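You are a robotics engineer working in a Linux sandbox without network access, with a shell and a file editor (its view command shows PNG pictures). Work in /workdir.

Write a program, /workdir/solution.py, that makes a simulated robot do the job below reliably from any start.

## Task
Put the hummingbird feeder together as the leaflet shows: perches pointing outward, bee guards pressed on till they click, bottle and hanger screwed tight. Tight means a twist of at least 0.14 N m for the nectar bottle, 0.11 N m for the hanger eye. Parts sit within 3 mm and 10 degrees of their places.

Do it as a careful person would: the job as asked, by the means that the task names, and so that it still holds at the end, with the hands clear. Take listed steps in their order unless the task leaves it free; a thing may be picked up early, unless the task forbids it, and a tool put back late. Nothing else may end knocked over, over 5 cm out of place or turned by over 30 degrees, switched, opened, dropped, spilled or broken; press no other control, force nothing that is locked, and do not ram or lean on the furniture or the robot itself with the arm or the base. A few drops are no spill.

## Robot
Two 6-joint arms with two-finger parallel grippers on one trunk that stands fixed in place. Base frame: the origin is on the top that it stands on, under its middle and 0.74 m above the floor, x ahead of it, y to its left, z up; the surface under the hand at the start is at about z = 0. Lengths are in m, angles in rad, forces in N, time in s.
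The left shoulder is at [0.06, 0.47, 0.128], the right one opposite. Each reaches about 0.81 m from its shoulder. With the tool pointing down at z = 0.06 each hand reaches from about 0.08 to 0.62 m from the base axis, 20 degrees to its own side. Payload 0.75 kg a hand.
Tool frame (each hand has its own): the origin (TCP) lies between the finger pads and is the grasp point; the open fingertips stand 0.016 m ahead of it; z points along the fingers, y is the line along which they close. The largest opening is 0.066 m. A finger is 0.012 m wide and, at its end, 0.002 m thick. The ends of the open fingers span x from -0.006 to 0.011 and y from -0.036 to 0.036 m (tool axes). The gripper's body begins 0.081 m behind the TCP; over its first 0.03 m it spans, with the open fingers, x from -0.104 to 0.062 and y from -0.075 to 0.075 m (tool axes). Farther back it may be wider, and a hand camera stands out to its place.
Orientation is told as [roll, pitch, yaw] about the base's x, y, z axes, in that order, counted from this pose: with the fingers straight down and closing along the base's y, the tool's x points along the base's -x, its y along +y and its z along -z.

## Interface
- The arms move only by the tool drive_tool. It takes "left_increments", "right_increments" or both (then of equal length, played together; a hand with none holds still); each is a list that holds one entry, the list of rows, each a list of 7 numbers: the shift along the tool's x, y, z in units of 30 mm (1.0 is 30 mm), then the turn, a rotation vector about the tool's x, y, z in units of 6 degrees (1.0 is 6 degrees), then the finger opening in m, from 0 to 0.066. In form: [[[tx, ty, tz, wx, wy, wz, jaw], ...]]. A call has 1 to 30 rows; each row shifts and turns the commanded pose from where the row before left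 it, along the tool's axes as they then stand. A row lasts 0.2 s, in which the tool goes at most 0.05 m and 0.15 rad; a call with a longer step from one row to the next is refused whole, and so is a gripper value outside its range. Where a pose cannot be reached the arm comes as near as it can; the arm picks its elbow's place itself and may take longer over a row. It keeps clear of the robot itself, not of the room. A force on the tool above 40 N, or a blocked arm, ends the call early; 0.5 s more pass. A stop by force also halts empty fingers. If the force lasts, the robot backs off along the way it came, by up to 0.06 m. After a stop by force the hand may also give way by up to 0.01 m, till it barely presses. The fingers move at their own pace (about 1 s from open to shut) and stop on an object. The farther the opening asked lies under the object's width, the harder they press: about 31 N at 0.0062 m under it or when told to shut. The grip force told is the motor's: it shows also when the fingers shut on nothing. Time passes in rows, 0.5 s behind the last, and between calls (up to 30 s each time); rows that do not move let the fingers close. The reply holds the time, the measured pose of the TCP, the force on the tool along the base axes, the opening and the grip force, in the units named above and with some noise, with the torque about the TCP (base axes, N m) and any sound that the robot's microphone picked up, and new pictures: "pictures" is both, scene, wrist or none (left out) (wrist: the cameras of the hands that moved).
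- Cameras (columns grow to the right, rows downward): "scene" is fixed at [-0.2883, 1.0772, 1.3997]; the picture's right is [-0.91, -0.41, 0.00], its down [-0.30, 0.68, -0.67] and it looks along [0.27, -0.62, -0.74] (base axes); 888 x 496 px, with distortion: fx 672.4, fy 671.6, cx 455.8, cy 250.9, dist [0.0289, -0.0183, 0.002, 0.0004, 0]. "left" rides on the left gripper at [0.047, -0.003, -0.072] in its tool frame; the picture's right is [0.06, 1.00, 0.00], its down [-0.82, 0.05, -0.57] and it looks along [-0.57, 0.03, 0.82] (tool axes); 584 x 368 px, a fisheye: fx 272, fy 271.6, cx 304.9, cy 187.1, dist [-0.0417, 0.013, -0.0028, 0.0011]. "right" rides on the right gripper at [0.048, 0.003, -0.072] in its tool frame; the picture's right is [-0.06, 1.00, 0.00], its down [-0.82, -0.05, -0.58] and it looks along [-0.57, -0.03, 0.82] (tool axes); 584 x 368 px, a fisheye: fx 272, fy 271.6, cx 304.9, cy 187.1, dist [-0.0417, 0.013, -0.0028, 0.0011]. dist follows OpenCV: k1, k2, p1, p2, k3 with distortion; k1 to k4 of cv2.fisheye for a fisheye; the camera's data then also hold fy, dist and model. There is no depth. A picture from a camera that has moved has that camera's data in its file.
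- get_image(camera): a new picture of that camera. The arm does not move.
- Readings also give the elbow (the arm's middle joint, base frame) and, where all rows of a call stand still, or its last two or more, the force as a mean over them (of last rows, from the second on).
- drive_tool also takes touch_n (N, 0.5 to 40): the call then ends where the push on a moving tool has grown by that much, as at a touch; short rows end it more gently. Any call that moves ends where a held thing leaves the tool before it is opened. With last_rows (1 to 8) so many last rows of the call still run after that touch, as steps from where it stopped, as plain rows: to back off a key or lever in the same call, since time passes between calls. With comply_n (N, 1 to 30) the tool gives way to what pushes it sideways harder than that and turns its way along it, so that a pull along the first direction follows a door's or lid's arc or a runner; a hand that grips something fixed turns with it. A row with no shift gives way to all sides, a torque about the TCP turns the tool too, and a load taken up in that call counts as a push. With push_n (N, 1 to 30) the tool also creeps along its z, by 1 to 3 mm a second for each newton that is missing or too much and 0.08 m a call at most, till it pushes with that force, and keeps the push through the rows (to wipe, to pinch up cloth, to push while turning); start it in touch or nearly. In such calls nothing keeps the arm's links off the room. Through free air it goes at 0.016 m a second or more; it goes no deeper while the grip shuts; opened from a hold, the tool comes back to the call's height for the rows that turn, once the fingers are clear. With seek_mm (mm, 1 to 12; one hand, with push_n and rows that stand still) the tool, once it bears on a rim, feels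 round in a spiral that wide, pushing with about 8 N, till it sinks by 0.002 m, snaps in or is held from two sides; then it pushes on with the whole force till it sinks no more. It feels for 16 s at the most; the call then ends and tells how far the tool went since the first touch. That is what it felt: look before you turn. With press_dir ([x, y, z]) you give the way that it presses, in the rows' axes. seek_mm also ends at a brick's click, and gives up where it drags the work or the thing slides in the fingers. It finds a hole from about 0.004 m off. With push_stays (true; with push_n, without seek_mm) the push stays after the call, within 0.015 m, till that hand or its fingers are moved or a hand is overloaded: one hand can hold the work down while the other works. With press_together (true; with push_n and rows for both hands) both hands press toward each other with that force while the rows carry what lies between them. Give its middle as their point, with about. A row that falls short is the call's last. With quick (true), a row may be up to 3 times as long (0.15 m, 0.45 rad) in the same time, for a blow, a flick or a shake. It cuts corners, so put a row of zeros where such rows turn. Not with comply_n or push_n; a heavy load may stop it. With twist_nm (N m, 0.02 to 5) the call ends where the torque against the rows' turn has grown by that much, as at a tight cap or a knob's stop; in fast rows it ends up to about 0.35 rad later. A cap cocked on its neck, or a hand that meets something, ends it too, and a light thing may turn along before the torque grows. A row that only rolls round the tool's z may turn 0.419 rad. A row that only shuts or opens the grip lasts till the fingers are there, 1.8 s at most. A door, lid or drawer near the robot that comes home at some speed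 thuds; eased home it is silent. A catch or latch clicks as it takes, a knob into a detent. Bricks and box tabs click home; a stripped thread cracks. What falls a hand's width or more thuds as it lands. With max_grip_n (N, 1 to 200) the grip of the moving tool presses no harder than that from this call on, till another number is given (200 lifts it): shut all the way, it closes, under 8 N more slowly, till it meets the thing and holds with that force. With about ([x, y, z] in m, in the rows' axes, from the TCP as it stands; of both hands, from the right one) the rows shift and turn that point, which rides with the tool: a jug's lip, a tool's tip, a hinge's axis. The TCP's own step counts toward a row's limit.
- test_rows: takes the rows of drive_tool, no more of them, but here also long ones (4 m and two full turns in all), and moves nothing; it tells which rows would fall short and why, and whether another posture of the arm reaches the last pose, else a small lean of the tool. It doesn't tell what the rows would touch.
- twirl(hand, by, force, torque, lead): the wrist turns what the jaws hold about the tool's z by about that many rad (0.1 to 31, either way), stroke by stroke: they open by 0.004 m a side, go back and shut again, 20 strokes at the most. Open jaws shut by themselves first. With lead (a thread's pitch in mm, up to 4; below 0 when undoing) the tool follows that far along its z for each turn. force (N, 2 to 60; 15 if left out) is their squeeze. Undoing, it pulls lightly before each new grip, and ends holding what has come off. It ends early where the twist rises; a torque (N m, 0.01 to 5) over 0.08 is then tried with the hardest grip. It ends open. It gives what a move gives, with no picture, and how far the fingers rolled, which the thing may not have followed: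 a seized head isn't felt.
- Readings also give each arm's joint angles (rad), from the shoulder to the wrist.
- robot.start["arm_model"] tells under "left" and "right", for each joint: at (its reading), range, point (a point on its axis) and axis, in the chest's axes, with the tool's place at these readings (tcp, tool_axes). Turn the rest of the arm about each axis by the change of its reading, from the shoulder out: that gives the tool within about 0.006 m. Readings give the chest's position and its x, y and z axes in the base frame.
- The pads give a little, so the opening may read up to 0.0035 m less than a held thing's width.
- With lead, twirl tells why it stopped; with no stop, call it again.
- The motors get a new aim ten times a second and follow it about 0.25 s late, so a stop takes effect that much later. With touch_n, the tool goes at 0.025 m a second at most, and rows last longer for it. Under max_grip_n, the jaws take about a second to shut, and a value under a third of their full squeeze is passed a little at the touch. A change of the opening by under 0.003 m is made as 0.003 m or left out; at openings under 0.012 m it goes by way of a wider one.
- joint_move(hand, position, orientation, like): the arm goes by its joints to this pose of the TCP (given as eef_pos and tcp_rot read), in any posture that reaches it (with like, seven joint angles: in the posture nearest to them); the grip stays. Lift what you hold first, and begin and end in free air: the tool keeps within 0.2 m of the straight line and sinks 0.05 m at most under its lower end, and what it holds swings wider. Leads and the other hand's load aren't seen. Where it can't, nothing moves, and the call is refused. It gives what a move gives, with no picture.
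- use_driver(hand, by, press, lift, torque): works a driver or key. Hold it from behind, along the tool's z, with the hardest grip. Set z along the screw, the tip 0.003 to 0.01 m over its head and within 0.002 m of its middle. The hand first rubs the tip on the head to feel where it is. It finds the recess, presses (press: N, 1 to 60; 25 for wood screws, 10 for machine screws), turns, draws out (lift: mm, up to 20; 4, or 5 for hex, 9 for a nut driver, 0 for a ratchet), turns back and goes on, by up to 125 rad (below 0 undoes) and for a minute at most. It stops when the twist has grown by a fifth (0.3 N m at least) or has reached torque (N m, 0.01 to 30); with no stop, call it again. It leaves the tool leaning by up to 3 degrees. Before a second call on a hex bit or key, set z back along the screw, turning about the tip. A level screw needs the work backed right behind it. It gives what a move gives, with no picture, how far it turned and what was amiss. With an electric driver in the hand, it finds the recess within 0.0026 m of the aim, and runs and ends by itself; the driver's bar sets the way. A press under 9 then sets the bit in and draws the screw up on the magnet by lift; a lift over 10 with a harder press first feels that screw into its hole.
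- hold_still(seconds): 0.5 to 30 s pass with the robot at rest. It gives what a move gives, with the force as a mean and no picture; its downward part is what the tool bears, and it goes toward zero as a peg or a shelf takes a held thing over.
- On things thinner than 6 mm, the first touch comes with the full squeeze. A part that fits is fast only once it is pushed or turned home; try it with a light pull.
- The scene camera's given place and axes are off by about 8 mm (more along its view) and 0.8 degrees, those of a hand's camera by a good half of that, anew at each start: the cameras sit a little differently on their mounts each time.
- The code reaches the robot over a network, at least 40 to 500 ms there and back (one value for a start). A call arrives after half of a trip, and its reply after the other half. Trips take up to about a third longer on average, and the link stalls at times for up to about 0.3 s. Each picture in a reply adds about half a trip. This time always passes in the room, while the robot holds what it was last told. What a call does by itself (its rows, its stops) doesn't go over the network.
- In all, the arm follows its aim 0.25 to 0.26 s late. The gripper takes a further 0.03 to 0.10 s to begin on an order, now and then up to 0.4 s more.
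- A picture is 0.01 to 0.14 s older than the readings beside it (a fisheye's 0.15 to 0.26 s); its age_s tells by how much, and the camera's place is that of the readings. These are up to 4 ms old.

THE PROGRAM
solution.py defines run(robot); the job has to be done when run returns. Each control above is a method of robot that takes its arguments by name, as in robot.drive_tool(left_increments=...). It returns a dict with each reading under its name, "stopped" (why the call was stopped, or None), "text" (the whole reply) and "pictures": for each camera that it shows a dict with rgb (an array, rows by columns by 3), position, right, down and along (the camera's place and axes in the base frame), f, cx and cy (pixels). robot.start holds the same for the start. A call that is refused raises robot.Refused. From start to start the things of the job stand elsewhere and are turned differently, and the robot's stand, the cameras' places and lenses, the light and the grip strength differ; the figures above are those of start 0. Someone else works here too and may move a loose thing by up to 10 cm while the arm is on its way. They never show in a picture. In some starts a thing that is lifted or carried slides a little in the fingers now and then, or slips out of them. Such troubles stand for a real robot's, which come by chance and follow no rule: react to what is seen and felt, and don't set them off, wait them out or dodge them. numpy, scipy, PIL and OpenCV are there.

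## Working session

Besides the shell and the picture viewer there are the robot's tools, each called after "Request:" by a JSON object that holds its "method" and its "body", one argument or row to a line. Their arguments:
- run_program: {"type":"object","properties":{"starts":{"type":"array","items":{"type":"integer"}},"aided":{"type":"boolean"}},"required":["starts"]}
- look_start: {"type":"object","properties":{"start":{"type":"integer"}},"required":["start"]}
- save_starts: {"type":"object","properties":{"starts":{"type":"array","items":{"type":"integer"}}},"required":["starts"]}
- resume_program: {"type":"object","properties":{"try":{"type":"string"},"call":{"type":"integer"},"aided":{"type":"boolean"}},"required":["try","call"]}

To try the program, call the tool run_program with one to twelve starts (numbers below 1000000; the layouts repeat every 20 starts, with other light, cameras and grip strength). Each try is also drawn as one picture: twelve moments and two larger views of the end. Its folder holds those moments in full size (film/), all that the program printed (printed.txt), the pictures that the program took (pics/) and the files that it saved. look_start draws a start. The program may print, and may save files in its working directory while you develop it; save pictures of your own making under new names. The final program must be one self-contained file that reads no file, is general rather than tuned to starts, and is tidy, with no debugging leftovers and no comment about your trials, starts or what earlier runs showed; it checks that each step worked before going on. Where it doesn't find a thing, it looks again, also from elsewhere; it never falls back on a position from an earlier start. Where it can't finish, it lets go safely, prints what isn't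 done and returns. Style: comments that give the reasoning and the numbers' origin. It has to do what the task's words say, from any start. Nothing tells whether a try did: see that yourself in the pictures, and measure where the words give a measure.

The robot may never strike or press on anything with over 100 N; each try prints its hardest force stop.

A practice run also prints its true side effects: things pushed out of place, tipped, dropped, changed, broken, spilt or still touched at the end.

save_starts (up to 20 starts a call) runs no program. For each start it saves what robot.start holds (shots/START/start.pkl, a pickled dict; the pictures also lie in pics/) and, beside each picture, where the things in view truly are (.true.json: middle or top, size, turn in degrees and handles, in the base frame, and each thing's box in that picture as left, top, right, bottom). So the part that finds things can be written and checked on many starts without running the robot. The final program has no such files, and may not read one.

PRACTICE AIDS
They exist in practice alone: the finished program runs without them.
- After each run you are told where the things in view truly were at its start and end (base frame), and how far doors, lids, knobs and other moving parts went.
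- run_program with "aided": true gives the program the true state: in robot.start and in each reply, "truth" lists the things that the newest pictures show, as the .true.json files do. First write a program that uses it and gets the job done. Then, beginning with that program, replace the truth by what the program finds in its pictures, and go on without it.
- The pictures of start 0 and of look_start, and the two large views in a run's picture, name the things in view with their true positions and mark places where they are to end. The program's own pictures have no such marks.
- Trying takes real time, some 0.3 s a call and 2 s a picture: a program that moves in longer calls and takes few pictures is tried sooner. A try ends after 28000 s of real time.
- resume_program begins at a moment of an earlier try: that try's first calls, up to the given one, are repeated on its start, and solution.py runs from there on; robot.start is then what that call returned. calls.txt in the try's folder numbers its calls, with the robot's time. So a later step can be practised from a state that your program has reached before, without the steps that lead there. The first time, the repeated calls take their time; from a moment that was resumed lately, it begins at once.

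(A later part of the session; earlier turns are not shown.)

```bash
cd /workdir && cat src/10_geometry.py src/20_kinematics.py src/60_arm.py
```

```text
import collections
import contextlib
import itertools

import cv2
import numpy as np
from scipy.ndimage import gaussian_filter1d, minimum_filter1d, uniform_filter
from scipy.spatial.transform import Rotation

MM = 1e-3
DEG = np.pi / 180
HANDS = ("left", "right")


class Trouble(Exception):
    """A step did not work; the caller tries again or gives up."""


# ---------------------------------------------------------------------------
# Poses are 4 x 4 matrices; a twist is a shift followed by a rotation vector.
# ---------------------------------------------------------------------------

def frame(R=None, p=None):
    T = np.eye(4)
    if R is not None:
        T[:3, :3] = R
    if p is not None:
        T[:3, 3] = p
    return T


def shift(x=0.0, y=0.0, z=0.0):
    return frame(p=(x, y, z))


def turn(axis, angle):
    """Rotation about the axis 'x', 'y' or 'z'."""
    i, j = {"x": (1, 2), "y": (2, 0), "z": (0, 1)}[axis]
    T = np.eye(4)
    T[i, i] = T[j, j] = np.cos(angle)
    T[j, i] = np.sin(angle)
    T[i, j] = -T[j, i]
    return T


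def inv(T):
    return frame(T[:3, :3].T, -T[:3, :3].T @ T[:3, 3])


def apply(T, points):
    return points @ T[:3, :3].T + T[:3, 3]


def twist(x):
    return frame(Rotation.from_rotvec(x[3:]).as_matrix(), x[:3])


def untwist(T):
    return np.r_[T[:3, 3], Rotation.from_matrix(T[:3, :3]).as_rotvec()]


def on_table(x, y, yaw):
    return shift(x, y) @ turn("z", yaw)


def heading(T):
    return np.arctan2(T[1, 0], T[0, 0])


def wrap(angle, period=2 * np.pi):
    return (angle + period / 2) % period - period / 2


def norm(v):
    return np.linalg.norm(v, axis=-1)


def between(A, B, share):
    """The pose that share of the way from A to B."""
    return A @ twist(share * untwist(inv(A) @ B))


# The tool pose that the robot reports as roll = pitch = yaw = 0.
DOWN = np.diag([-1.0, 1.0, -1.0, 1.0])


# ---------------------------------------------------------------------------
# Kinematics. Lengths and ranges are those of robot.start["arm_model"]; the
# six joints are waist, shoulder, elbow, forearm roll, wrist pitch, hand roll.
# ---------------------------------------------------------------------------

SIDE = {"left": -1, "right": 1}          # the left arm mirrors the right one
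SHOULDER = {hand: np.array([0.06, -0.47 * side, 0.1281]) for hand, side in SIDE.items()}
UPPER_ARM = np.array([0.06, 0.0, 0.3])
FOREARM = 0.3
WRIST_TO_TCP = 0.19968

# Narrower than the true ranges: off the stops, off the stretched elbow
# (0.196) and off the straight wrist (0), where the arm cannot be steered.
JOINT_LOW = np.array([-1.6, -1.4, 0.50, -2.0, 0.40, -2.95])
JOINT_HIGH = np.array([2.6, 1.17, 2.75, 2.0, 2.12, 2.95])


def links(hand, q):
    """The frames behind each of the six joints, and the tool's."""
    side = SIDE[hand]
    waist = frame(p=SHOULDER[hand]) @ turn("z", side * q[0])
    shoulder = waist @ turn("y", q[1])
    elbow = shoulder @ frame(p=UPPER_ARM) @ turn("y", q[2])
    forearm = elbow @ shift(z=FOREARM) @ turn("z", side * q[3])
    wrist = forearm @ turn("y", q[4])
    roll = wrist @ turn("z", side * q[5])
    return waist, shoulder, elbow, forearm, wrist, roll, roll @ shift(z=WRIST_TO_TCP)


def forward(hand, q):
    return links(hand, q)[-1]


def inverse(hand, T):
    """Joint angles (elbow up, wrist bent down) for a tool pose or an array
    of them; NaN where it is out of reach."""
    x, y, z = np.moveaxis(T[..., :3, 3] - T[..., :3, 2] * WRIST_TO_TCP - SHOULDER[hand], -1, 0)
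    upper, crank = norm(UPPER_ARM), np.arctan2(UPPER_ARM[0], UPPER_ARM[2])
    cos = (x * x + y * y + z * z - upper ** 2 - FOREARM ** 2) / (2 * upper * FOREARM)
    bend = np.arccos(np.where(np.abs(cos) <= 1, cos, np.nan))
    waist = np.arctan2(y, x)
    shoulder = (np.arctan2(np.hypot(x, y), z) - crank
                - np.arctan2(FOREARM * np.sin(bend), upper + FOREARM * cos))
    # The rows of the tool's rotation as the forearm sees it.
    slope, turned = (shoulder + bend + crank)[..., None], waist[..., None]
    out = np.cos(turned) * T[..., 0, :3] + np.sin(turned) * T[..., 1, :3]
    across = np.cos(turned) * T[..., 1, :3] - np.sin(turned) * T[..., 0, :3]
    under = np.cos(slope) * out - np.sin(slope) * T[..., 2, :3]
    ahead = np.sin(slope) * out + np.cos(slope) * T[..., 2, :3]
    side = SIDE[hand]
    return np.stack([side * waist, shoulder, bend + crank,
                     side * np.arctan2(across[..., 2], under[..., 2]),
                     np.arccos(np.clip(ahead[..., 2], -1, 1)),
                     side * np.arctan2(ahead[..., 1], -ahead[..., 0])], -1)


def strain(q):
    """How awkward a posture is: it grows toward the limits, and is inf beyond."""
    room = np.minimum(q - JOINT_LOW, JOINT_HIGH - q)
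    cost = (np.maximum(1 - room / [0.3, 0.3, 0.55, 1.6, 0.45, 0.4], 0) ** 2 @ [1, 1, 3, 2, 2, 0.5])
    return np.where((room >= 0).all(-1), cost, np.inf)


def joint_axes(hand, q):
    """A point on each joint's axis and its direction, in the base frame."""
    frames, side = links(hand, q)[:6], SIDE[hand]
    axes = [F[:3, 1] if k in (1, 2, 4) else side * F[:3, 2] for k, F in enumerate(frames)]
    return np.array([F[:3, 3] for F in frames]), np.array(axes)


def reading(reply, hand):
    """The six joint angles; the reply's third is a place holder."""
    return np.delete(reply[hand + "_joint angles"], 2)


# ---------------------------------------------------------------------------
# One arm. All poses and joint angles here are true ones; the calibration's
# zeros and the joints' slack are added only when rows are made of them.
# ---------------------------------------------------------------------------

# A joint stays put till its aim is this far ahead of it (friction over
# stiffness), so the aim is led by as much in the way that the joint moves.
SLACK = np.array([0.0045, 0.012, 0.007, 0.002, 0.003, 0.004])
# How far each joint sags (rad) per metre of lever; fitted to the readings.
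WRIST_SAG = np.array([0, 0.04, 0.025, 0, 0, 0])
HAND_SAG = np.array([0, 0, 0, 0.116, 0.03, 0])
HAND_WEIGHT = np.array([-0.02, 0, -0.1])
# N m per rad that a joint's aim is ahead; at the tool this is about 1 N per mm.
STIFFNESS = np.array([43, 265, 227, 78, 37, 25])


class Arm:
    def __init__(self, robot, hand, calibration):
        self.robot, self.hand, self.calibration = robot, hand, calibration
        self.note(robot.start)
        self.jaw = WIDEST
        self.goal = self.q          # where the arm was last sent
        self.aim = None             # the commanded pose
        self.way = np.zeros(6)      # the sense in which each joint last moved
        self.bias = np.zeros(6)     # the sag that is left, learnt from the readings
        self.push = 0.0             # the force with which the fingertips are to bear down
        self.held = None
        self.clicks = 0             # heard during this arm's moves

    def note(self, reply):
        self.reply = reply
        self.read = reading(reply, self.hand)
        self.opening = reply[self.hand + "_opening"]

    @property
    def q(self):
        return self.read + self.calibration.zeros(self.hand)

    @property
    def pose(self):
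        return forward(self.hand, self.q)

    @property
    def target(self):
        return forward(self.hand, self.goal)

    @property
    def gripping(self):
        return self.reply[self.hand + "_grip_force"] > 3 and self.opening > 2 * MM

    def balls(self, q, opening=None):
        """Balls round the arm and what it holds."""
        extra = finger_balls(max(self.opening, self.jaw) if opening is None else opening)
        if self.held:
            points = apply(self.held.local, self.held.kind.cloud[::4])
            extra = np.r_[extra, np.c_[points, np.full(len(points), 2 * MM)]]
        return arm_balls(self.hand, q, extra)

    def command_for(self, q):
        # The sag grows with the levers of the wrist and of the hand.
        points, axes = joint_axes(self.hand, q)
        wrist, hand, tip = (np.cross(axes, point - points)[:, 2] for point in
                            (points[4], *apply(forward(self.hand, q), np.array([HAND_WEIGHT, FINGERTIP]))))
        # Merely aiming lower would also push sideways, and drag the work along.
        sag = WRIST_SAG * wrist + HAND_SAG * hand - self.push * tip / STIFFNESS
        return q - self.calibration.zeros(self.hand) + sag + self.bias + SLACK * self.way

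    def call(self, control, **arguments):
        try:
            self.note(getattr(self.robot, control)(**arguments))
        except self.robot.Refused as refusal:
            self.lose_aim()
            raise Trouble(f"the {self.hand} arm refused a move: {refusal}") from refusal
        self.clicks += "snap" in self.reply["text"] or "click" in self.reply["text"]
        count_call(self, control)  #D
        return self.reply

    def anchor(self):
        """Rows are steps from the commanded pose, which the robot does not
        tell, and which drifts by some millimetres in a hundred calls. A joint
        move to where the arm is makes it known again."""
        self.way[:] = 0
        q = self.command_for(self.goal)
        self.aim = forward(self.hand, q)
        angles = Rotation.from_matrix((self.aim @ DOWN)[:3, :3]).as_euler("xyz")
        with contextlib.suppress(Trouble):
            self.call("joint_move", hand=self.hand, position=self.aim[:3, 3].tolist(),
                      orientation=angles.tolist(), like=np.insert(q, 2, 0).tolist())

    def lose_aim(self):
        """After a stop the command is only about where the arm is."""
        self.way[:] = 0
        self.goal = self.q
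        self.aim = forward(self.hand, self.command_for(self.goal))

    def rows(self, start, poses):
        steps = [untwist(inv(A) @ B) for A, B in zip([start] + poses, poses)]
        return [(step / np.repeat([0.03, 6 * DEG], 3)).tolist() + [self.jaw] for step in steps]

    def permits(self, path):
        """Whether the robot would go along a path. It keeps up to 30 mm from its
        own feet, reckoning with open fingers, so near them it is asked."""
        balls = np.concatenate([self.balls(q, WIDEST) for q in path])
        if (gaps(ROBOT[1:], balls[:, :3]) - balls[:, 3]).min() > 0.04:
            return True
        poses = [forward(self.hand, self.command_for(q)) for q in path[::-(len(path) // 30 + 1)][::-1]]
        try:
            return "robot's body" not in self.robot.test_rows(
                **{self.hand + "_increments": [self.rows(self.aim, poses)]})["text"]
        except self.robot.Refused:
            return True

    def follow(self, path, look=False, rest=0):
        """Go through the joint angles in path, one row each (more if a step
        is too long for a row). With look, the last reply brings a picture."""
        if np.isnan(path).any():
            raise Trouble(f"the {self.hand} arm cannot reach there")
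        poses = [self.aim]
        for q in path:
            moved = q - self.goal
            self.way = np.where(np.abs(moved) > 1e-4, np.sign(moved), self.way)
            self.goal, pose = q, forward(self.hand, self.command_for(q))
            step = untwist(inv(poses[-1]) @ pose)
            count = int(max(norm(step[:3]) / 0.049, norm(step[3:]) / 0.148)) + 1
            poses += [between(poses[-1], pose, (k + 1) / count) for k in range(count)]
        # A picture is up to 0.26 s old and the joints creep, so the arm rests first.
        poses += poses[-1:] * max(rest, 5 * look)
        for first in range(0, len(poses) - 1, 30):
            part = poses[first + 1:first + 31]
            wanted = {"pictures": "wrist"} if look and first + 31 >= len(poses) else {}
            self.call("drive_tool", **{self.hand + "_increments": [self.rows(self.aim, part)]}, **wanted)
            self.aim = part[-1]
            fell_short = "out of reach" in self.reply["text"] or "would meet" in self.reply["text"]
            if self.reply["stopped"] or fell_short:
                log("STOP", self.hand, self.reply["stopped"], extra_text(self.reply))  #D
                self.lose_aim()
                raise Trouble(f"the {self.hand} arm stopped: {self.reply['stopped'] or 'out of reach'}")
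        return View(self, self.reply["pictures"][self.hand]) if look else None

    def line(self, T, step=0.02, start=None):
        """Joint angles along the straight line to the tool pose T."""
        start = self.target if start is None else start
        way = untwist(inv(start) @ T)
        count = int(max(norm(way[:3]) / step, norm(way[3:]) / 0.13)) + 1
        return inverse(self.hand, np.array([start @ twist(way * (k + 1) / count) for k in range(count)]))

    def sweep(self, a, b):
        """Joint angles from a to b, all joints evenly, in steps of one row."""
        poses = np.array([forward(self.hand, q) for q in np.linspace(a, b, 7)])
        steps = np.array([untwist(inv(A) @ B) for A, B in zip(poses, poses[1:])])
        count = int(6 * max(norm(steps[:, :3]).max() / 0.04, norm(steps[:, 3:]).max() / 0.135)) + 1
        return np.linspace(a, b, count + 1)[1:]

    def approach(self, T, back=8 * MM):
        """A path that comes down on T with every joint moving, so that all
        lag alike each time and what is left can be learnt as bias."""
        end = inverse(self.hand, T)
        run = end - inverse(self.hand, shift(z=back) @ T)
        run = np.where(np.abs(run) > 0.004, run, np.where(run < -0.001, -0.004, 0.004))
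        return np.array([end - run * share for share in (1, 1, 0.6, 0.3, 0.1, 0)])

    def settle(self, T, point=FINGERTIP, within=0.8 * MM, tries=4):
        """Bring the tool to T, judged at that point of it, by the readings."""
        for _ in range(tries):
            self.follow(self.approach(T), rest=3)
            miss = norm((apply(self.pose, point) - apply(T, point)) * [1, 1, 0.6])
            # Friction scatters each landing by about 0.7 mm, so a small miss teaches little.
            gain = np.interp(miss, [1.5 * MM, 4 * MM], [0.3, 0.7])
            self.bias = np.clip(self.bias + gain * (self.goal - self.q), -0.03, 0.03)
            if miss < within:
                break

    def move(self, offset, step=0.02, **options):
        """Go straight on by this offset, told in the base axes."""
        return self.follow(self.line(frame(p=offset) @ self.target, step), **options)

    def bear_down(self, push, rest=3):
        self.push = push
        self.follow([self.goal], rest=rest)

    def set_jaw(self, jaw, look=False):
        self.jaw = float(np.clip(jaw, 0, WIDEST))
        return self.follow([], look, rest=2)
```

```bash
cd /workdir && cat src/65_world.py src/70_motion.py
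```

```text
# ---------------------------------------------------------------------------
# The map of the table.
# ---------------------------------------------------------------------------

# The robot's mast and its arms' feet as cylinders (x, y, radius, bottom, top).
ROBOT = np.array([(0, 0, 0.055, -1, 2)] + [(*SHOULDER[hand][:2], radius, -1, top) for hand in HANDS
                                           for radius, top in ((0.102, 0.012), (0.078, 0.085), (0.065, 0.18))])
# The table in cells of 1 cm, as far as the arms reach.
CELLS = np.stack(np.meshgrid(np.arange(0, 0.8, 0.01), np.arange(-0.66, 0.661, 0.01), [0.0],
                             indexing="ij"), -1)[:, :, 0]
LEAFLET_SLOPE = 60 * DEG        # it leans back a little more than this


def corner(a, b):
    """The distance from a solid that lies behind two faces at right angles,
    given the distances in front of each; below 0 inside."""
    return np.hypot(np.maximum(a, 0), np.maximum(b, 0)) + np.minimum(np.maximum(a, b), 0)


def gaps(cylinders, points):
    """Each point's distance from the nearest upright cylinder."""
    out = norm(points[..., None, :2] - cylinders[:, :2]) - cylinders[:, 2]
    over = np.maximum(cylinders[:, 3] - points[..., None, 2], points[..., None, 2] - cylinders[:, 4])
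    return corner(out, over).min(-1)


def like(kind, pose, other):
    """Of the poses in which the kind looks the same, the one nearest to other."""
    spin = heading(inv(pose) @ other)
    return pose @ turn("z", np.round(spin / kind.period) * kind.period if kind.period else spin)


class Thing:
    """A part that lies on the table, or rides on a parent: a hand or the basin."""

    def __init__(self, kind, pose):
        self.kind, self.parent, self.local = kind, None, pose
        self.view, self.range = None, np.inf    # the view it was measured in, and from how far
        self.fast = False                       # pressed or screwed home

    @property
    def pose(self):
        return self.local if self.parent is None else self.parent.pose @ self.local

    @property
    def middle(self):
        return apply(self.pose, self.kind.middle)

    @property
    def rest(self):
        """The number of the kind's rest that it lies in."""
        return int(np.argmax([rest[2, :3] @ self.pose[2, :3] if self.kind.period else
                              -abs(rest[2, 2] - self.pose[2, 2]) for rest in self.kind.rests]))

    @property
    def levelled(self):
        """The pose without the errors in height and tilt."""
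        rest = self.kind.rests[self.rest]
        flat = self.pose @ inv(rest)
        if abs(rest[2, 2]) < 0.9:
            return on_table(*flat[:2, 3], np.arctan2(*self.pose[1::-1, 2])) @ rest
        return on_table(*flat[:2, 3], heading(flat)) @ rest

    def attach(self, parent, pose):
        self.parent, self.local = parent, pose if parent is None else inv(parent.pose) @ pose


class World:
    def __init__(self, arms):
        self.arms, self.things = arms, []
        self.basin = None
        self.lost_at = None     # where a thing was last missed
        self.bare, self.paper, self.seen = np.zeros((3, *CELLS.shape[:2]), bool)
        self.leaflet = np.array([[0.0], [9.0]])     # y and x of points along its foot

    def all(self, kind):
        return [thing for thing in self.things if thing.kind is kind]

    def loose(self, kind):
        return [thing for thing in self.all(kind) if thing.parent is None]

    def mounted(self, kind):
        return [thing for thing in self.all(kind) if isinstance(thing.parent, Thing)]

    def before(self, view, middle, radius, but=None):
        """The things that may hide some of a ball from the view."""
        eye = view.camera[:3, 3]
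        way = (middle - eye) / norm(middle - eye)
        return [thing for thing in self.things if thing is not but
                and norm(np.cross(thing.middle - eye, way)) < radius + thing.kind.radius
                and (thing.middle - middle) @ way < radius + thing.kind.radius]

    def update(self, view):
        """Follow the known things in a picture, and look for those missing."""
        for thing in [thing for thing in self.things if thing.parent is None]:
            self.track(view, thing)
        for kind in KINDS:
            for blob in view.blobs(kind) if len(self.all(kind)) < kind.count else ():
                self.discover(view, kind, blob)
        cells = CELLS.reshape(-1, 3)
        distance = norm(CELLS - view.camera[:3, 3])
        shown = view.sees(cells).reshape(distance.shape) & (distance < 0.5)
        self.seen |= shown & (distance < 0.36)
        pixels = view.pixels(CELLS)
        self.bare |= shown & view.picture.pick(view.picture.mask(wood), pixels)
        self.paper |= shown & view.picture.pick(view.picture.mask(white), pixels)
        # The leaflet is the large white patch at the back where no view has shown wood.
        _, labels, stats, _ = cv2.connectedComponentsWithStats(cv2.morphologyEx(
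            (self.paper & ~self.bare & (CELLS[..., 0] > 0.45)).astype(np.uint8), cv2.MORPH_OPEN, np.ones((2, 2))))
        sheet = (labels > 0) & (stats[labels, cv2.CC_STAT_WIDTH] > 17)
        foot = np.where(sheet, CELLS[..., 0] - 0.005, 9).min(0)
        front = foot < foot.min() + 0.08
        self.leaflet = np.array([CELLS[0, front, 1], minimum_filter1d(foot[front], 7)])

    def leaflet_gap(self, points):
        (x, y, z), (along, foot) = np.moveaxis(points, -1, 0), self.leaflet
        # Its ends are known to a cell.
        return corner((np.interp(y, along, foot) - x) * np.sin(LEAFLET_SLOPE) + z * np.cos(LEAFLET_SLOPE),
                      np.maximum(along[0] - y, y - along[-1]) - 0.01)

    def track(self, view, thing):
        kind, distance = thing.kind, norm(thing.middle - view.camera[:3, 3])
        others = self.before(view, thing.middle, kind.radius, thing)
        if distance > 0.4 or view.sees(apply(thing.pose, kind.cloud[::3]), others).mean() < (0.15 if kind is BASIN else 0.4):
            return
        fit = view.fit(kind, thing.levelled, kind.spread, others, reaches=(6, 4, 3, 2, 2))
        if fit.share < 0.8:
            fits = self.seek_basin(view) if kind is BASIN else [
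                view.locate(kind, blob, kind.rests, kind.spread, others)
                for blob in view.blobs(kind) if self.owner(view, kind, blob) is thing]
            fit = max([fit] + [f for f in fits if f and f.count > 0.5 * fit.count], key=lambda f: f.share + 0.1 * (f is fit))
        if fit.count > (50 if kind is BASIN else 12) and fit.share > kind.share:
            if distance < 1.3 * thing.range or norm(apply(fit.place, kind.middle) - thing.middle) > 0.01:
                thing.local, thing.view, thing.range = like(kind, fit.place, thing.pose), view, distance
        elif distance < 1.3 * thing.range and self.absent(view, thing):
            log("gone", kind.name, thing.middle)  #D
            self.forget(thing)

    def absent(self, view, thing):
        """Whether a thing's place is in plain view, and without its colour."""
        kind = thing.kind
        points = apply(thing.pose, kind.cloud[kind.cloud_solid == 0])
        shown = view.sees(points, self.before(view, thing.middle, kind.radius, thing))
        return shown.mean() > 0.6 and view.picture.pick(view.picture.mask(kind.colour), view.pixels(points[shown])).mean() < 0.15

    def seek_basin(self, view):
        """Fits of the basin, with all that it carries, where the table looks reddest."""
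        basin, before, fits = self.basin, self.basin.local, []
        pixels = view.pixels(CELLS + [0, 0, 0.022])
        redness = uniform_filter(1.0 * (view.picture.pick(view.picture.mask(red), pixels) & view.picture.inside(pixels)), 11)
        reddest = CELLS[redness > redness.max() - 0.04].mean(0)
        for spot, yaw in itertools.product((before[:3, 3], reddest), range(-40, 50, 10)):
            if norm(spot - before[:3, 3]) < 0.16:
                basin.local = on_table(*spot[:2], heading(before) + yaw * DEG)
                others = self.before(view, basin.middle, BASIN.radius, basin)
                fits.append(view.fit(BASIN, basin.local, BASIN.spread, others, reaches=(12, 8, 5, 3, 2, 2)))
        basin.local = before
        return fits

    def forget(self, thing):
        """Take a thing off the map. The basin cannot get far, and stays on it."""
        self.lost_at = thing.middle * [1, 1, 0]
        if thing is self.basin:
            thing.attach(None, thing.levelled)
            thing.range = np.inf
        elif thing in self.things:
            self.things.remove(thing)
            for rider in [other for other in self.things if other.parent is thing]:
                self.forget(rider)

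    def complete(self):
        return len(self.things) == sum(kind.count for kind in KINDS)

    def owner(self, view, kind, blob):
        """The known thing of that colour that a blob belongs to, if any."""
        eye, ray = view.camera[:3, 3], view.camera[:3, :3] @ view.picture.rays(blob[0])
        offs = [(norm(np.cross(thing.middle - eye, ray)) - thing.kind.radius, k)
                for k, thing in enumerate(self.things) if kind.colour in thing.kind.mesh.colours]
        off, k = min(offs, default=(np.inf, 0))
        return self.things[k] if off < (12 * MM if off < np.inf and self.things[k].kind is kind else 0) else None

    def discover(self, view, kind, blob):
        spot = view.ground(blob[0], 0.01)
        if (len(self.all(kind)) >= kind.count or self.owner(view, kind, blob)
                or norm(spot - view.camera[:3, 3]) > 0.45):
            return
        others = self.before(view, spot, kind.radius)
        fit = view.locate(kind, blob, kind.rests, kind.spread, others)
        if fit and fit.count > 14 and fit.share > kind.share + 0.08:
            thing = Thing(kind, fit.place)
            if all(norm(thing.middle - other.middle) > kind.radius for other in self.all(kind)):
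                self.basin = thing if kind is BASIN else self.basin
                thing.view, thing.range = view, norm(thing.middle - view.camera[:3, 3])
                self.things.append(thing)

    def clearance(self, arm, balls, ignore=(), floor=0.0, spare=0.0, alone=False):
        """The least gap between balls and their surroundings, with that much
        more to spare round the loose things. alone: the other arm will make way."""
        points, radii = balls[:, :3], balls[:, 3]
        found = [points[:, 2] - floor, gaps(ROBOT, points), self.leaflet_gap(points)]
        for thing in self.things:
            if thing not in ignore and thing.parent is not arm:
                pose = thing.pose
                if norm(points - apply(pose, thing.kind.middle)).min() < thing.kind.radius + 0.09:
                    found.append(gaps(thing.kind.hull, apply(inv(pose), points))
                                 - spare * (thing.parent is None and thing.kind is not BASIN))
        other = self.arms[1 - self.arms.index(arm)]
        if not alone and norm(points - other.pose[:3, 3]).min() < 0.35:
            others = arm_balls(other.hand, other.q, finger_balls(other.opening)[::4])
            found.append((norm(points[:, None] - others[:, :3]) - others[:, 3]).min(1) - 0.01)
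        return (np.min(found, 0) - radii).min()


# ---------------------------------------------------------------------------
# Getting about and looking about.
# ---------------------------------------------------------------------------

TRAVEL_GAP = 15 * MM        # a fast arm strays about 10 mm from its path
DRAWN_IN = np.array([-0.35, 1.95])      # shoulder and elbow with the hand high and near


class Scout:
    """Moves the arms clear of what is on the map, and fills the map."""

    def __init__(self, robot):
        self.robot, self.calibration = robot, Calibration(robot.start)
        self.arms = [Arm(robot, hand, self.calibration) for hand in HANDS]
        self.world = World(self.arms)
        self.attempt = 0        # at the present step
        self.height = 0.12      # of an empty hand under way, till the map is made

    def whim(self, count):
        """Chance costs for a choice of postures, so that a new attempt differs from a failed one."""
        return min(self.attempt, 3) * np.random.default_rng(self.attempt).random(count)

    def raised(self, arm, q, height):
        """A path from q till nothing of the hand or its load is under that
        height: straight up as far as it reaches, then by the shoulder."""
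        balls = arm.balls(q)
        rise, T = height - (balls[:, 2] - balls[:, 3]).min(), forward(arm.hand, q)
        path = [q]
        count = int(np.ceil(max(rise, 0) / 0.025))
        for k in range(1, count + 1):
            above = inverse(arm.hand, shift(z=rise * k / count) @ T)
            if not np.isfinite(strain(above)):
                above = path[-1] - [0, rise / count / norm(T[:2, 3] - SHOULDER[arm.hand][:2]), 0, 0, 0, 0]
            path.append(above)

    def crossings(self, arm, a, b):
        """Paths from posture a to posture b, the plainest first."""
        straight = arm.line(forward(arm.hand, b), 0.035, forward(arm.hand, a))
        if np.isfinite(strain(straight)).all() and np.abs(np.diff(np.r_[[a], straight], axis=0)).max() < 0.3:
            yield straight
        yield arm.sweep(a, b)
        # The hand's cameras swing wide as it rolls, so it first turns away from
        # the mast, or draws in toward its shoulder, or both.
        for outward, inward in ((0.2, 0), (0, 0.5), (0.35, 0.5), (0.2, 1), (0.6, 1)):
            a2, b2 = (q + np.r_[-outward * (q[0] > 0.6), inward * (DRAWN_IN - q[1:3]), 0, 0, 0] for q in (a, b))
            yield np.r_[arm.sweep(a, a2), arm.sweep(a2, b2), arm.sweep(b2, b)]

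    def route(self, arm, end):
        """The lowest clear path to the joint angles end: up, across and down."""
        def gap(path):
            least = np.inf
            for q in path:
                least = min(least, self.world.clearance(arm, arm.balls(q)))
                if least < -0.02:
                    break
            return least

        # A load is carried low, so that it comes to no harm should it slip.
        heights = [h for h in (0.022, 0.04, 0.056, 0.07) if arm.held] + [self.height, 0.12, 0.17, 0.25]
        least = [min(gap([q]), TRAVEL_GAP) - 3 * MM for q in (arm.goal, end)]
        best = (min(least[0], 0), None)
        for height in heights:
            up, down = self.raised(arm, arm.goal, height), self.raised(arm, end, height)[::-1]
            if gap(up) < min(least[0], 2 * MM) or gap(down) < min(least[1], 2 * MM):
                continue
            for middle in itertools.islice(self.crossings(arm, up[-1], down[0]), 2 if height < 0.07 else None):
                path, room = np.r_[up[1:], middle, down[1:]], gap(middle)
                if (room > TRAVEL_GAP or room - 0.02 * height > best[0]) and arm.permits(path):
                    if room > TRAVEL_GAP:
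                        return path
                    best = room - 0.02 * height, path
        if best[1] is None:
            raise Trouble(f"there is no clear way for the {arm.hand} arm")
        return best[1]

    def travel(self, arm, T, look=False):
        """Go to the tool pose T, with the other arm out of the way."""
        end = inverse(arm.hand, T)
        if not np.isfinite(strain(end)):
            raise Trouble(f"the {arm.hand} arm cannot reach there")
        path = self.route(arm, end)
        arm.anchor()
        return arm.follow(path, look)

    def park(self, arm):
        T = shift(0.27, -0.5 * SIDE[arm.hand], 0.24) @ DOWN
        if norm(arm.target[:3, 3] - T[:3, 3]) > 0.01:
            self.travel(arm, T)

    def other(self, arm):
        return self.arms[1 - self.arms.index(arm)]

    def viewpoints(self, arm, point, distance, tilts=(-40, -25, -10, 5, 20, 35), aside=0.25):
        """Postures in which the camera sees a point from that far, that much
        (rad) off the picture's middle, away from the fingers; and how steeply."""
        mount = self.calibration.mount(arm.hand)
        poses = np.array([turn("z", yaw * DEG) @ turn("y", tilt * DEG) @ DOWN for yaw in ROUND for tilt in tilts])
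        cameras = poses @ mount
        aims = cameras[:, :3, 2] * np.cos(aside) - cameras[:, :3, 1] * np.sin(aside)
        poses[:, :3, 3] = point - distance * aims - cameras[:, :3, 3]
        q = inverse(arm.hand, poses)
        fine = np.isfinite(strain(q))
        return q[fine], -aims[fine, 2]

    def airy(self, arm, q):
        """Whether a posture is fit for looking from."""
        balls = arm.balls(q)
        return ((balls[:, 2] - balls[:, 3]).min() > 0.75 * self.height
                and (balls[:, 0] + balls[:, 3] - balls[:, 2] / 2).max() < (0.5 if self.height > 0.1 else 0.7)
                and (gaps(ROBOT[:1], balls[:, :3]) - balls[:, 3]).min() > 0.045
                and self.world.clearance(arm, balls, alone=True) > 0.025)

    def look_at(self, point, distance=0.27, arms=None):
        """Look at a point with the arm that does it best."""
        options = []
        for arm in arms or self.arms:
            for farther in (0, 0.06, 0.12):
                q, steep = self.viewpoints(arm, point, distance + farther)
                cost = (strain(q) + 6 * (1 - steep) + 25 * farther + 0.4 * norm(q - arm.goal)
                        + self.whim(len(q)))
                options += zip(cost, itertools.repeat(arm), q)
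        for _, arm, q in sorted(options, key=lambda option: option[0]):
            if self.airy(arm, q):
                self.park(self.other(arm))
                arm.jaw = arm.jaw if arm.held else WIDEST
                return self.travel(arm, forward(arm.hand, q), look=True)
        return None

    def search(self, done, near=None):
        """Look over the table, beginning near a point, till done() is true."""
        world = self.world
        reach = np.min([norm(CELLS[..., :2] - SHOULDER[hand][:2]) for hand in HANDS], 0)
        area = (reach < 0.72) & (gaps(ROBOT, CELLS) > 0.02) & (CELLS[..., 0] < 0.69)
        world.seen[:] = False
        while not done():
            left = area & ~world.seen & (world.leaflet_gap(CELLS) > 0)
            # The thickest patch of unseen cells that is near comes first.
            worth = uniform_filter(left.astype(float), 17) * left
            if left.sum() < 30:
                return False
            start = self.last if near is None else near
            cell = CELLS.reshape(-1, 3)[np.argmax(worth / (0.3 + norm(CELLS - start)) ** (1 if near is None else 6))]
            view = self.look_at(cell if world.seen.any() or near is None else near)
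            if view:
                world.update(view)
                log("search", view.hand, cell[:2], left.sum(), len(world.things))  #D
            world.seen |= norm(CELLS - cell) < (0.04 if view else 0.08)
            self.last = cell
        return True

    def spot_basin(self, view):
        """The middle of the largest red patch, if it is as large as the basin."""
        for middle, size in sorted(view.blobs(BASIN), key=lambda blob: -blob[1].prod()):
            spot = view.ground(middle, 0.02)
            if size.max() / view.picture.focal[0] * norm(spot - view.camera[:3, 3]) > 0.095:
                return spot, (middle, size)
        return None, None

    def find_basin(self, arm):
        """Roughly where the basin is, without trust in the calibration."""
        for x, y in [(0.3, 0), (0.4, -0.15), (0.2, -0.15), (0.2, 0.15), (0.4, 0.15), (0.3, -0.35), (0.3, 0.35)]:
            view = self.look_at(np.array([x, y, 0]), 0.3, [arm])
            spot = self.spot_basin(view)[0] if view else None
            if spot is not None:
                return spot
        raise Trouble("the basin is not to be seen")

    def calibrate(self, arm, count, distances):
        """Add that many views of the basin, each as unlike the others as may be."""
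        calibration, used = self.calibration, []
        spot = np.r_[calibration.places[-1][:2], 0.02] if calibration.places else self.find_basin(arm)
        self.park(self.other(arm))
        arm.jaw = WIDEST
        for attempt in range(2 * count + 4):
            q = np.concatenate([self.viewpoints(arm, spot, distance, aside=aside)[0]
                                for distance in distances for aside in (0.1, 0.3)])
            novelty = np.min([norm((q - u) * [2, 2, 2, 2, 2, 0.6]) for u in used], 0) if used else -norm(q - arm.goal)
            order = np.argsort(0.5 * strain(q) - novelty)
            used.append(next((q[k] for k in order if self.airy(arm, q[k])), None))
            if used[-1] is None:
                break
            view = self.travel(arm, forward(arm.hand, used[-1]), look=True)
            seen, blob = self.spot_basin(view)
            fits = [view.locate(BASIN, blob, BASIN.rests, UNCALIBRATED)] if blob else []
            if calibration.places:
                fits.append(view.fit(BASIN, on_table(*calibration.places[-1]), UNCALIBRATED, reaches=(10, 7, 4, 3, 2, 2)))
            fit = max(filter(None, fits), key=lambda f: f.share + f.inner / 2, default=None)
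            log("cal", arm.hand, fit and round(fit.share, 2), fit and fit.count, end="; ")  #D
            if fit and fit.share > 0.7 and fit.count > 60:
                calibration.add(arm.hand, view.read, fit)
                spot, count = np.r_[calibration.places[-1][:2], 0.02], count - 1
                if count == 0:
                    return
            else:
                spot = self.find_basin(arm) if seen is None else seen
        raise Trouble(f"the {arm.hand} camera cannot be calibrated on the basin")

    def survey(self):
        for arm in self.arms:
            self.calibrate(arm, 6, (0.2, 0.26, 0.33))
        self.last = np.r_[self.calibration.places[-1][:2], 0]
        self.search(lambda: False)
        self.height = 0.075
```

```bash
cd /workdir && cat src/80_handling.py src/55_view.py
```

```text
# ---------------------------------------------------------------------------
# Taking things and putting them somewhere.
# ---------------------------------------------------------------------------

HOVER = 45 * MM         # above a grip, for a close look before the hand goes down
SQUEEZE = 10 * MM       # the jaws are told this much under a width: their full force
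LET_GO = 7 * MM         # and this much over it to let go
# How far a held part may be from where it was last seen (tool axes): the
# pads fix it across the jaws, but it can slide and swing between them.
IN_HAND = np.r_[2 * MM, 0.7 * MM, 2 * MM, 0.02, 0.03, 0.04]

Move = collections.namedtuple("Move", "arm grip width opening within goal cost")


class Handler(Scout):
    def effort(self, arm, tools, lift, level=0.17):
        """Joint angles and cost of tool poses: inf where they or the poses
        that much above are out of reach, or the jaws do not close level."""
        q = inverse(arm.hand, tools)
        lean = np.arccos(np.clip(-tools[..., 2, 2], -1, 1))
        fine = (np.abs(tools[..., 2, 1]) < level) & (lean < 65 * DEG)
        fine &= np.isfinite(strain(inverse(arm.hand, shift(z=lift) @ tools)))
        # The hand's big camera had better keep away from the mast.
        cramped = np.maximum(0.14 - norm(tools[..., :2, :3] @ BODY[19, :3] + tools[..., :2, 3]), 0) / 0.04
        return q, np.where(fine, strain(q) + (lean / (35 * DEG)) ** 2 + cramped ** 2, np.inf)

    def effort_to_take(self, arm, poses, grips):
        tools = poses @ grips.tool
        q, cost = self.effort(arm, tools, HOVER)
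        # A camera that looks out nearly level sees too little of what lies there.
        gaze = tools[..., 2, :3] @ self.calibration.mount(arm.hand)[:3, 2]
        return q, cost + grips.cost + 35 * np.maximum(gaze + 0.5, 0)

    def opening_for(self, arm, thing, tool, width, spare):
        """The widest fitting opening with which the hand can come down on a thing."""
        floor = thing.middle[2] - apply(thing.levelled, thing.kind.middle)[2]
        for more in (26, 18, 12):
            opening = min(width + more * MM, WIDEST)
            balls = np.concatenate([arm_balls(arm.hand, inverse(arm.hand, shift(z=lift) @ tool), finger_balls(opening))
                                    for lift in (0, 15 * MM, HOVER)])
            if self.world.clearance(arm, balls, floor=floor, spare=spare * (more > 12), alone=True) > 0:
                end = inverse(arm.hand, tool)
                above = [self.raised(arm, q, 0.12)[-1] for q in (arm.goal, end)]
                return opening if arm.permits(np.r_[np.linspace(*above, 5), [end]]) else None
        return None

    def plan(self, thing, goals, extra=0.0, grips=None, lift=0.03):
        """The easiest Move that brings a thing to one of the goal poses, which
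        cost that much extra; None if there is none."""
        grips, options = grips or thing.kind.grips, []
        for arm in self.arms:
            q, cost = self.effort_to_take(arm, thing.pose, grips)
            cost += 0.1 * norm(q - arm.goal) + self.whim(len(q))
            usable = np.nonzero(np.isfinite(cost))[0]
            ends, total = self.effort(arm, goals[:, None] @ grips.tool[usable], lift)
            total = 1.5 * total + cost[usable] + 0.05 * norm(ends - q[usable]) + np.reshape(extra, (-1, 1))
            options += [(total[m, n], arm, usable[n], m, ends[m, n]) for m, n in zip(*np.nonzero(np.isfinite(total)))]
        options.sort(key=lambda option: option[0])
        openings, blocked = {}, set()
        for cost, arm, n, m, end in options:
            if (arm, n) not in openings:
                openings[arm, n] = self.opening_for(arm, thing, thing.pose @ grips.tool[n], grips.width[n], 3 * MM)
            # Many grips of a round part end in the same posture.
            if openings[arm, n] and len(blocked) < 3000 and (arm, *np.round(end, 3)) not in blocked:
                balls = arm_balls(arm.hand, end, finger_balls(grips.width[n] + LET_GO))
                if self.world.clearance(arm, balls, ignore=[thing], spare=3 * MM, alone=True) > 0:
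                    return Move(arm, grips.tool[n], grips.width[n], openings[arm, n], grips.within, m, cost)
                blocked.add((arm, *np.round(end, 3)))
        return None

    def prospect(self, poses, goals, grips, lift=0.03):
        """For each pose of a part, the cost of bringing it on to the best of the
        goals, going by the arms' reach, the robot, the table and the feeder."""
        site, costs = self.site[:2, 3], []
        fixed = np.r_[ROBOT, [(*site, KEEP_CLEAR, 0, COLLAR_TOP), (*site, 0.03, 0, 0.23), (*site, 9, -1, 0)]]
        balls = np.r_[BODY[[0, 6, 7, 13, 14, 18, 19, 21, 23]] + [0, 0, 0, 5 * MM], finger_balls(0.04)[[0, 1, 12, 13, 32, 33, 44, 45]]]
        for arm in self.arms:
            picks = poses[:, None] @ grips.tool
            cost = (self.effort_to_take(arm, poses[:, None], grips)[1]
                    + 1.5 * self.effort(arm, goals[:, None] @ grips.tool, lift)[1].min(0))
            fine = np.isfinite(cost)
            points = balls[:, :3] @ picks[fine, :3, :3].transpose(0, 2, 1) + picks[fine, None, :3, 3]
            cost[fine] += np.where((gaps(fixed, points) > balls[:, 3]).all(1), 0, np.inf)
            costs.append(cost.min(1))
        return np.min(costs, 0)

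    def take(self, thing, plan):
        """Pick a thing up as plan() says. It is asked anew after each look,
        as the thing may lie otherwise than was thought."""
        view = None
        for _ in range(5):
            move = plan()
            if move is None:
                raise Trouble(f"no way to take the {thing.kind.name}")
            arm, hover = move.arm, shift(z=HOVER) @ thing.pose @ move.grip
            off = untwist(inv(arm.target) @ hover)
            if view and thing.view is view and view.hand == arm.hand and norm(off[:3]) < 0.02 and norm(off[3:]) < 0.3:
                break
            self.park(self.other(arm))
            arm.jaw = max(move.opening, min(move.width + 0.03, WIDEST))
            view = self.travel(arm, hover, look=True)
            self.world.update(view)
            log("hover", thing.kind.name, arm.hand, "cost %.1f" % move.cost, "q", arm.goal.round(2), thing.view is view, snap("hover", view))  #D
            if thing not in self.world.things:
                raise Trouble(f"the {thing.kind.name} is no longer there")
        else:
            self.world.forget(thing)
            raise Trouble(f"the {thing.kind.name} cannot be made out")
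        arm.jaw = move.opening
        arm.follow(arm.line(shift(z=20 * MM) @ thing.pose @ move.grip))
        arm.settle(shift(z=12 * MM) @ thing.pose @ move.grip, within=1.5 * MM)
        # Each picture starts from the same guess, lest errors add up.
        guess, spread = thing.pose, thing.kind.spread * [0.4, 0.4, 0.5, 1, 1, 0.3]
        for _ in range(3):
            arm.settle(thing.pose @ move.grip, within=0.7 * move.within[0], tries=3)
            view = arm.follow([], look=True)
            others = self.world.before(view, thing.middle, thing.kind.radius, thing)
            fit = view.fit(thing.kind.close, guess, spread, others)
            if fit.share > thing.kind.share:
                thing.local = fit.place
            off = apply(inv(view.tool) @ thing.pose @ move.grip, FINGERTIP) - FINGERTIP
            log("  at grip", "share %.2f" % fit.share, "off", off * 1e3, "lag", (arm.pose[:3, 3] - arm.target[:3, 3]) * 1e3, "z %.1f" % ((thing.middle[2] - apply(thing.levelled, thing.kind.middle)[2]) * 1e3), snap("grip", view, [fit]))  #D
            if fit.share > thing.kind.share and (np.abs(off) < move.within).all():
                break
        else:
            if fit.share < 0.35 or norm(off) > 4 * MM:
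                arm.move([0, 0, HOVER])
                raise Trouble(f"the {thing.kind.name} is not between the fingers")
        arm.set_jaw(move.width - SQUEEZE)
        log("  grip", arm.opening, arm.reply[arm.hand + "_grip_force"])  #D
        if not arm.gripping or abs(arm.opening + 1.5 * MM - move.width) > 4 * MM:
            arm.set_jaw(move.opening)
            arm.move([0, 0, HOVER])
            raise Trouble(f"the grip on the {thing.kind.name} failed")
        # The jaws have pushed the part to their middle.
        across = apply(inv(arm.pose) @ thing.pose @ move.grip, FINGERTIP)[1]
        thing.parent, thing.local, arm.held = arm, shift(y=-across) @ inv(arm.pose) @ thing.pose, thing
        self.check_held(arm, arm.move([0, 0, 18 * MM], 6 * MM, look=True), bare=True)
        return move

    def check_held(self, arm, view, bare=False):
        """Measure how the part sits between the fingers. With the bare table
        behind it, a picture tells that well; elsewhere it counts only where it
        shows plainly that the part has slid."""
        thing, shape = arm.held, arm.held.kind.close
        if not arm.gripping:
            raise Trouble(f"the {thing.kind.name} has slipped out of the fingers")

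        def fit_from(x=0, z=0, swing=0):
            guess = frame(p=FINGERTIP + (x * MM, 0, z * MM)) @ turn("y", swing) @ frame(p=-FINGERTIP) @ thing.local
            return view.fit(shape, view.tool @ guess, IN_HAND, axes=view.tool @ frame(p=FINGERTIP), reaches=(5, 3, 2, 2))

        stays = view.traced(shape, view.tool @ thing.local)
        dump("held", view, kind=thing.kind.name, local=thing.local, bare=bare, truth=arm.reply.get("truth"))  #D
        if stays > 0.75 and not bare:
            log("  held stays %.2f" % stays, truth_of(arm, thing, thing.pose))  #D
            return
        fit = fit_from()
        first = fit  #D
        if fit.share < 0.8:
            slid = max((fit_from(x, z, swing) for swing in ((0, -0.1, 0.1, -0.25, 0.25) if bare else (0,))
                        for x, z in ((0, 0), (-3, 0), (3, 0), (0, 3), (0, -3), (0, 6))), key=lambda f: f.count)
            if slid.count > 1.15 * fit.count + 5:
                fit = slid
        taken = fit.share > 0.5 and (bare or view.traced(shape, fit.place) > stays + 0.25)
        change = untwist(inv(view.tool) @ fit.place @ inv(thing.local)) if fit.count else np.zeros(6)  #D
        log("  held", "bare" if bare else "", "stays %.2f -> %.2f share %.2f %.2f n %d" % (stays, view.traced(shape, fit.place), fit.share, fit.inner, fit.count), "" if fit is first else "from %.2f %d" % (first.share, first.count), "SLID" * (taken and not bare), "d", ((apply(inv(view.tool) @ fit.place, shape.middle) - apply(thing.local, shape.middle)) * 1e3).round(1), np.degrees(change[3:]).round(1), truth_of(arm, thing, fit.place), snap("held", view, [fit]))  #D
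        if taken:
            thing.local = inv(view.tool) @ fit.place

    def let_go(self, arm, parent=None, rise=HOVER):
        """Open the jaws, rise, and look at what was left."""
        thing = arm.held
        thing.attach(parent, thing.pose)
        arm.held, thing.range = None, np.inf
        arm.set_jaw(arm.opening + 1.5 * MM + LET_GO)
        arm.move([0, 0, 15 * MM], 5 * MM)
        arm.jaw = min(arm.jaw + 0.02, WIDEST)
        return arm.follow(self.raised(arm, arm.goal, arm.target[2, 3] + rise - 0.035), look=True)

    def put_down(self, arm, goal):
        thing = arm.held
        view = self.travel(arm, shift(z=18 * MM) @ goal @ inv(thing.local), look=True)
        self.check_held(arm, view, bare=True)
        tool = goal @ inv(thing.local)
        arm.settle(shift(z=9 * MM) @ tool, within=1.5 * MM)
        # A little too deep: the soft joints give way, and nothing is dropped.
        arm.follow(arm.line(shift(z=-2 * MM) @ tool, 3 * MM))
        log("  put", (arm.pose[:3, 3] - tool[:3, 3]) * 1e3)  #D
        view = self.let_go(arm)
        self.world.update(view)
        log("  left at", thing.view is view, (thing.pose[:3, 3] - goal[:3, 3]) * 1e3, snap("left", view))  #D

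    def resting_poses(self, thing):
        """Poses in which a thing could lie with room for the fingers round it:
        many near it, and fewer far off."""
        kind, points = thing.kind, CELLS[::2, ::2].reshape(-1, 3)
        room = kind.radius + 0.022
        free = ((gaps(ROBOT, points) > room + 0.04) & (norm(points - self.site[:3, 3]) > KEEP_CLEAR + kind.radius + 0.01)
                & (points[:, 0] < 0.56 - kind.radius) & (points[:, 0] > 0.07) & (np.abs(points[:, 1]) < 0.5))
        for other in self.world.things:
            if other is not thing:
                free &= norm(points[:, :2] - other.middle[:2]) > room + other.kind.radius
        points, spots = points[free], []
        away = norm(points[:, :2] - thing.middle[:2])
        for k in np.argsort(away):
            if len(spots) < 16 and all(norm(points[k] - spot) > 0.03 + 0.2 * away[k] for spot in spots):
                spots.append(points[k])
        if not spots:
            raise Trouble(f"there is no room for the {kind.name}")
        return np.array([on_table(*spot[:2], yaw * DEG) @ frame(p=-apply(rest, kind.middle) * [1, 1, 0]) @ rest
                         for spot in spots for rest in kind.rests for yaw in ROUND[::2]])

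    def shift_to(self, thing, goals, extra=0.0):
        move = self.take(thing, lambda: self.plan(thing, goals, extra))
        self.put_down(move.arm, goals[move.goal])

    def nearest_rest(self, arm, thing):
        """A pose on a free spot in which the hand can leave what it holds; if
        the fingers are in the way, a little above the table."""
        goals = self.resting_poses(thing) if thing.kind is not BASIN else np.array([thing.levelled])
        q, cost = self.effort(arm, goals @ inv(thing.local), 0.03, level=0.5)
        cost += 0.3 * norm(q - arm.goal) + 3 * norm(goals[:, :3, 3] - thing.middle)
        for rise in (0, 4 * MM, 10 * MM, 20 * MM):
            for k in np.argsort(cost)[:np.isfinite(cost).sum()]:
                balls = arm_balls(arm.hand, q[k], finger_balls(arm.opening + LET_GO)) + [0, 0, rise, 0]
                if self.world.clearance(arm, balls, floor=-2 * MM, alone=True) > 0:
                    return shift(z=rise) @ goals[k]
        raise Trouble(f"there is nowhere to put the {thing.kind.name}")


# ---------------------------------------------------------------------------
# Finding things in a picture.
# ---------------------------------------------------------------------------

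# How far a guess may be off before the calibration, when the camera may be
# turned by 6 degrees.
UNCALIBRATED = np.r_[[20 * MM] * 3, 0.1, 0.1, 0.3]


class View:
    """A picture with the readings that belong to it."""

    def __init__(self, arm, data):
        self.hand, self.calibration = arm.hand, arm.calibration
        self.picture, self.read, self.fingers = Picture(data), arm.read, fingers_mesh(arm.opening)
        self.opening = arm.opening  #D

    @property
    def camera(self):
        return self.calibration.camera(self.hand, self.read)

    @property
    def tool(self):
        return forward(self.hand, self.read + self.calibration.zeros(self.hand))

    def pixels(self, points):
        return self.picture.project(apply(inv(self.camera), points))

    def ground(self, pixels, height):
        """Where the rays through these pixels meet that height."""
        camera = self.camera
        rays = self.picture.rays(pixels) @ camera[:3, :3].T
        return camera[:3, 3] + rays * ((height - camera[2, 3]) / np.minimum(rays[..., 2:], -0.05))

    def covers(self, things):
        """The fingers and these things as meshes in the camera frame."""
        to_camera = inv(self.camera)
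        return ([(self.fingers, inv(self.calibration.mount(self.hand)))]
                + [(thing.kind.mesh, to_camera @ thing.pose) for thing in things])

    def sees(self, points, things=()):
        """Which points are in the picture and not hidden by fingers or things."""
        local = apply(inv(self.camera), points)
        seen = self.picture.inside(self.picture.project(local)) & (local[:, 2] > 0.02)
        for mesh, pose in self.covers(things):
            distance = norm(local[seen])
            seen[seen] = mesh.depth(pose, local[seen] / distance[:, None]) > distance
        return seen

    def fit(self, kind, guess, spread, things=(), axes=None, **options):
        """Refine a pose given in the base frame. spread is told in the frame
        axes, or else along the base's axes and about the thing's middle."""
        axes = frame(p=apply(guess, kind.middle)) if axes is None else axes
        fit = Fit(kind.mesh, self.picture, inv(self.camera) @ guess, spread, self.covers(things),
                  axes=inv(guess) @ axes, **options)
        fit.place = self.camera @ fit.pose
        return fit

    def traced(self, kind, pose):
        """The share of a kind's contour at that pose that lies on edges of
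        any colour: glare can take the colour away, but not the edge."""
        line = kind.mesh.outline(self.picture, inv(self.camera) @ pose, self.covers([]))
        if line["outer"].sum() < 8:
            return 0.0
        offset, strength, _, _ = self.picture.edges(line["pixels"][line["outer"]], line["normals"][line["outer"]], 2.5)
        return ((np.abs(offset) < 0.9) & (strength > np.maximum(5, 0.3 * strength[:, :1]))).any(1).mean()

    def agreement(self, kind, pixels):
        """Which of the kind's cloud points, seen at these pixels, have its colours."""
        agrees = np.zeros(pixels.shape[:-1], bool)
        for k, colour in enumerate(kind.mesh.colours):
            own = kind.cloud_solid == k
            agrees[..., own] = self.picture.pick(self.picture.mask(colour), pixels[..., own, :])
        return agrees

    def blobs(self, kind):
        """The boxes (middle, size) of patches that have the kind's colour and
        lie on the wood, unlike those printed on the leaflet."""
        mask = self.picture.mask(shade if kind is BLOCK else kind.colour)
        _, labels, stats, _ = cv2.connectedComponentsWithStats(mask.astype(np.uint8))
        for label, (left, top, width, height, area) in enumerate(stats):
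            size = np.array([width, height])
            middle = (left, top) + (size - 1) / 2
            spot = self.ground(middle, 0.01)
            if label == 0 or area < 25 or not (-0.05 < spot[0] < 0.75 and abs(spot[1]) < 0.75):
                continue
            rim = middle + (size / 2 + 4) * [(np.cos(a), np.sin(a)) for a in np.arange(24) * np.pi / 12] * 1.2
            if self.picture.pick(self.picture.mask(wood), rim).mean() > 0.4:
                yield middle, size

    def locate(self, kind, blob, rests, spread, things=()):
        """The best fit of the kind to a blob, or None: each rest is tried at
        every yaw with its box on the blob's, and the best few are refined."""
        middle, size = blob
        shown = np.array([colour is kind.colour for colour in kind.mesh.colours])[kind.cloud_solid]
        if kind is BLOCK:
            shown = (norm(kind.cloud[:, :2]) < 20 * MM) & (kind.cloud[:, 2] > 17 * MM)
        guesses = []
        for rest in rests:
            height = apply(rest, kind.cloud[shown])[:, 2].mean()
            spot = self.ground(middle, height)
            period = kind.period if abs(rest[2, 2]) > 0.99 else 2 * np.pi
            poses = np.array([on_table(*spot[:2], yaw) @ rest for yaw in np.arange(0, period + 1e-3, 7.5 * DEG)])
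            for _ in range(3):
                pixels = self.pixels(kind.cloud @ poses[:, :3, :3].transpose(0, 2, 1) + poses[:, None, :3, 3])
                low, high = pixels[:, shown].min(1), pixels[:, shown].max(1)
                poses[:, :3, 3] += spot - self.ground((low + high) / 2, height)
            off = (np.abs(high - low - size) / (size + 6)).max(1)
            score = np.where(off < 0.3, self.agreement(kind, pixels).mean(1) - off, -1)
            guesses += [(poses[k], 0.1 * (rest is rests[0])) for k in np.argsort(-score)[:2] if score[k] > 0.3]
        reach = np.clip(size.max() / 8, 3, 10)
        fits = {self.fit(kind, guess, spread, things, reaches=np.geomspace(reach, 2, 5)): usual for guess, usual in guesses}
        return max(fits, key=lambda fit: fit.share + fit.inner / 2 + fits[fit], default=None)
```

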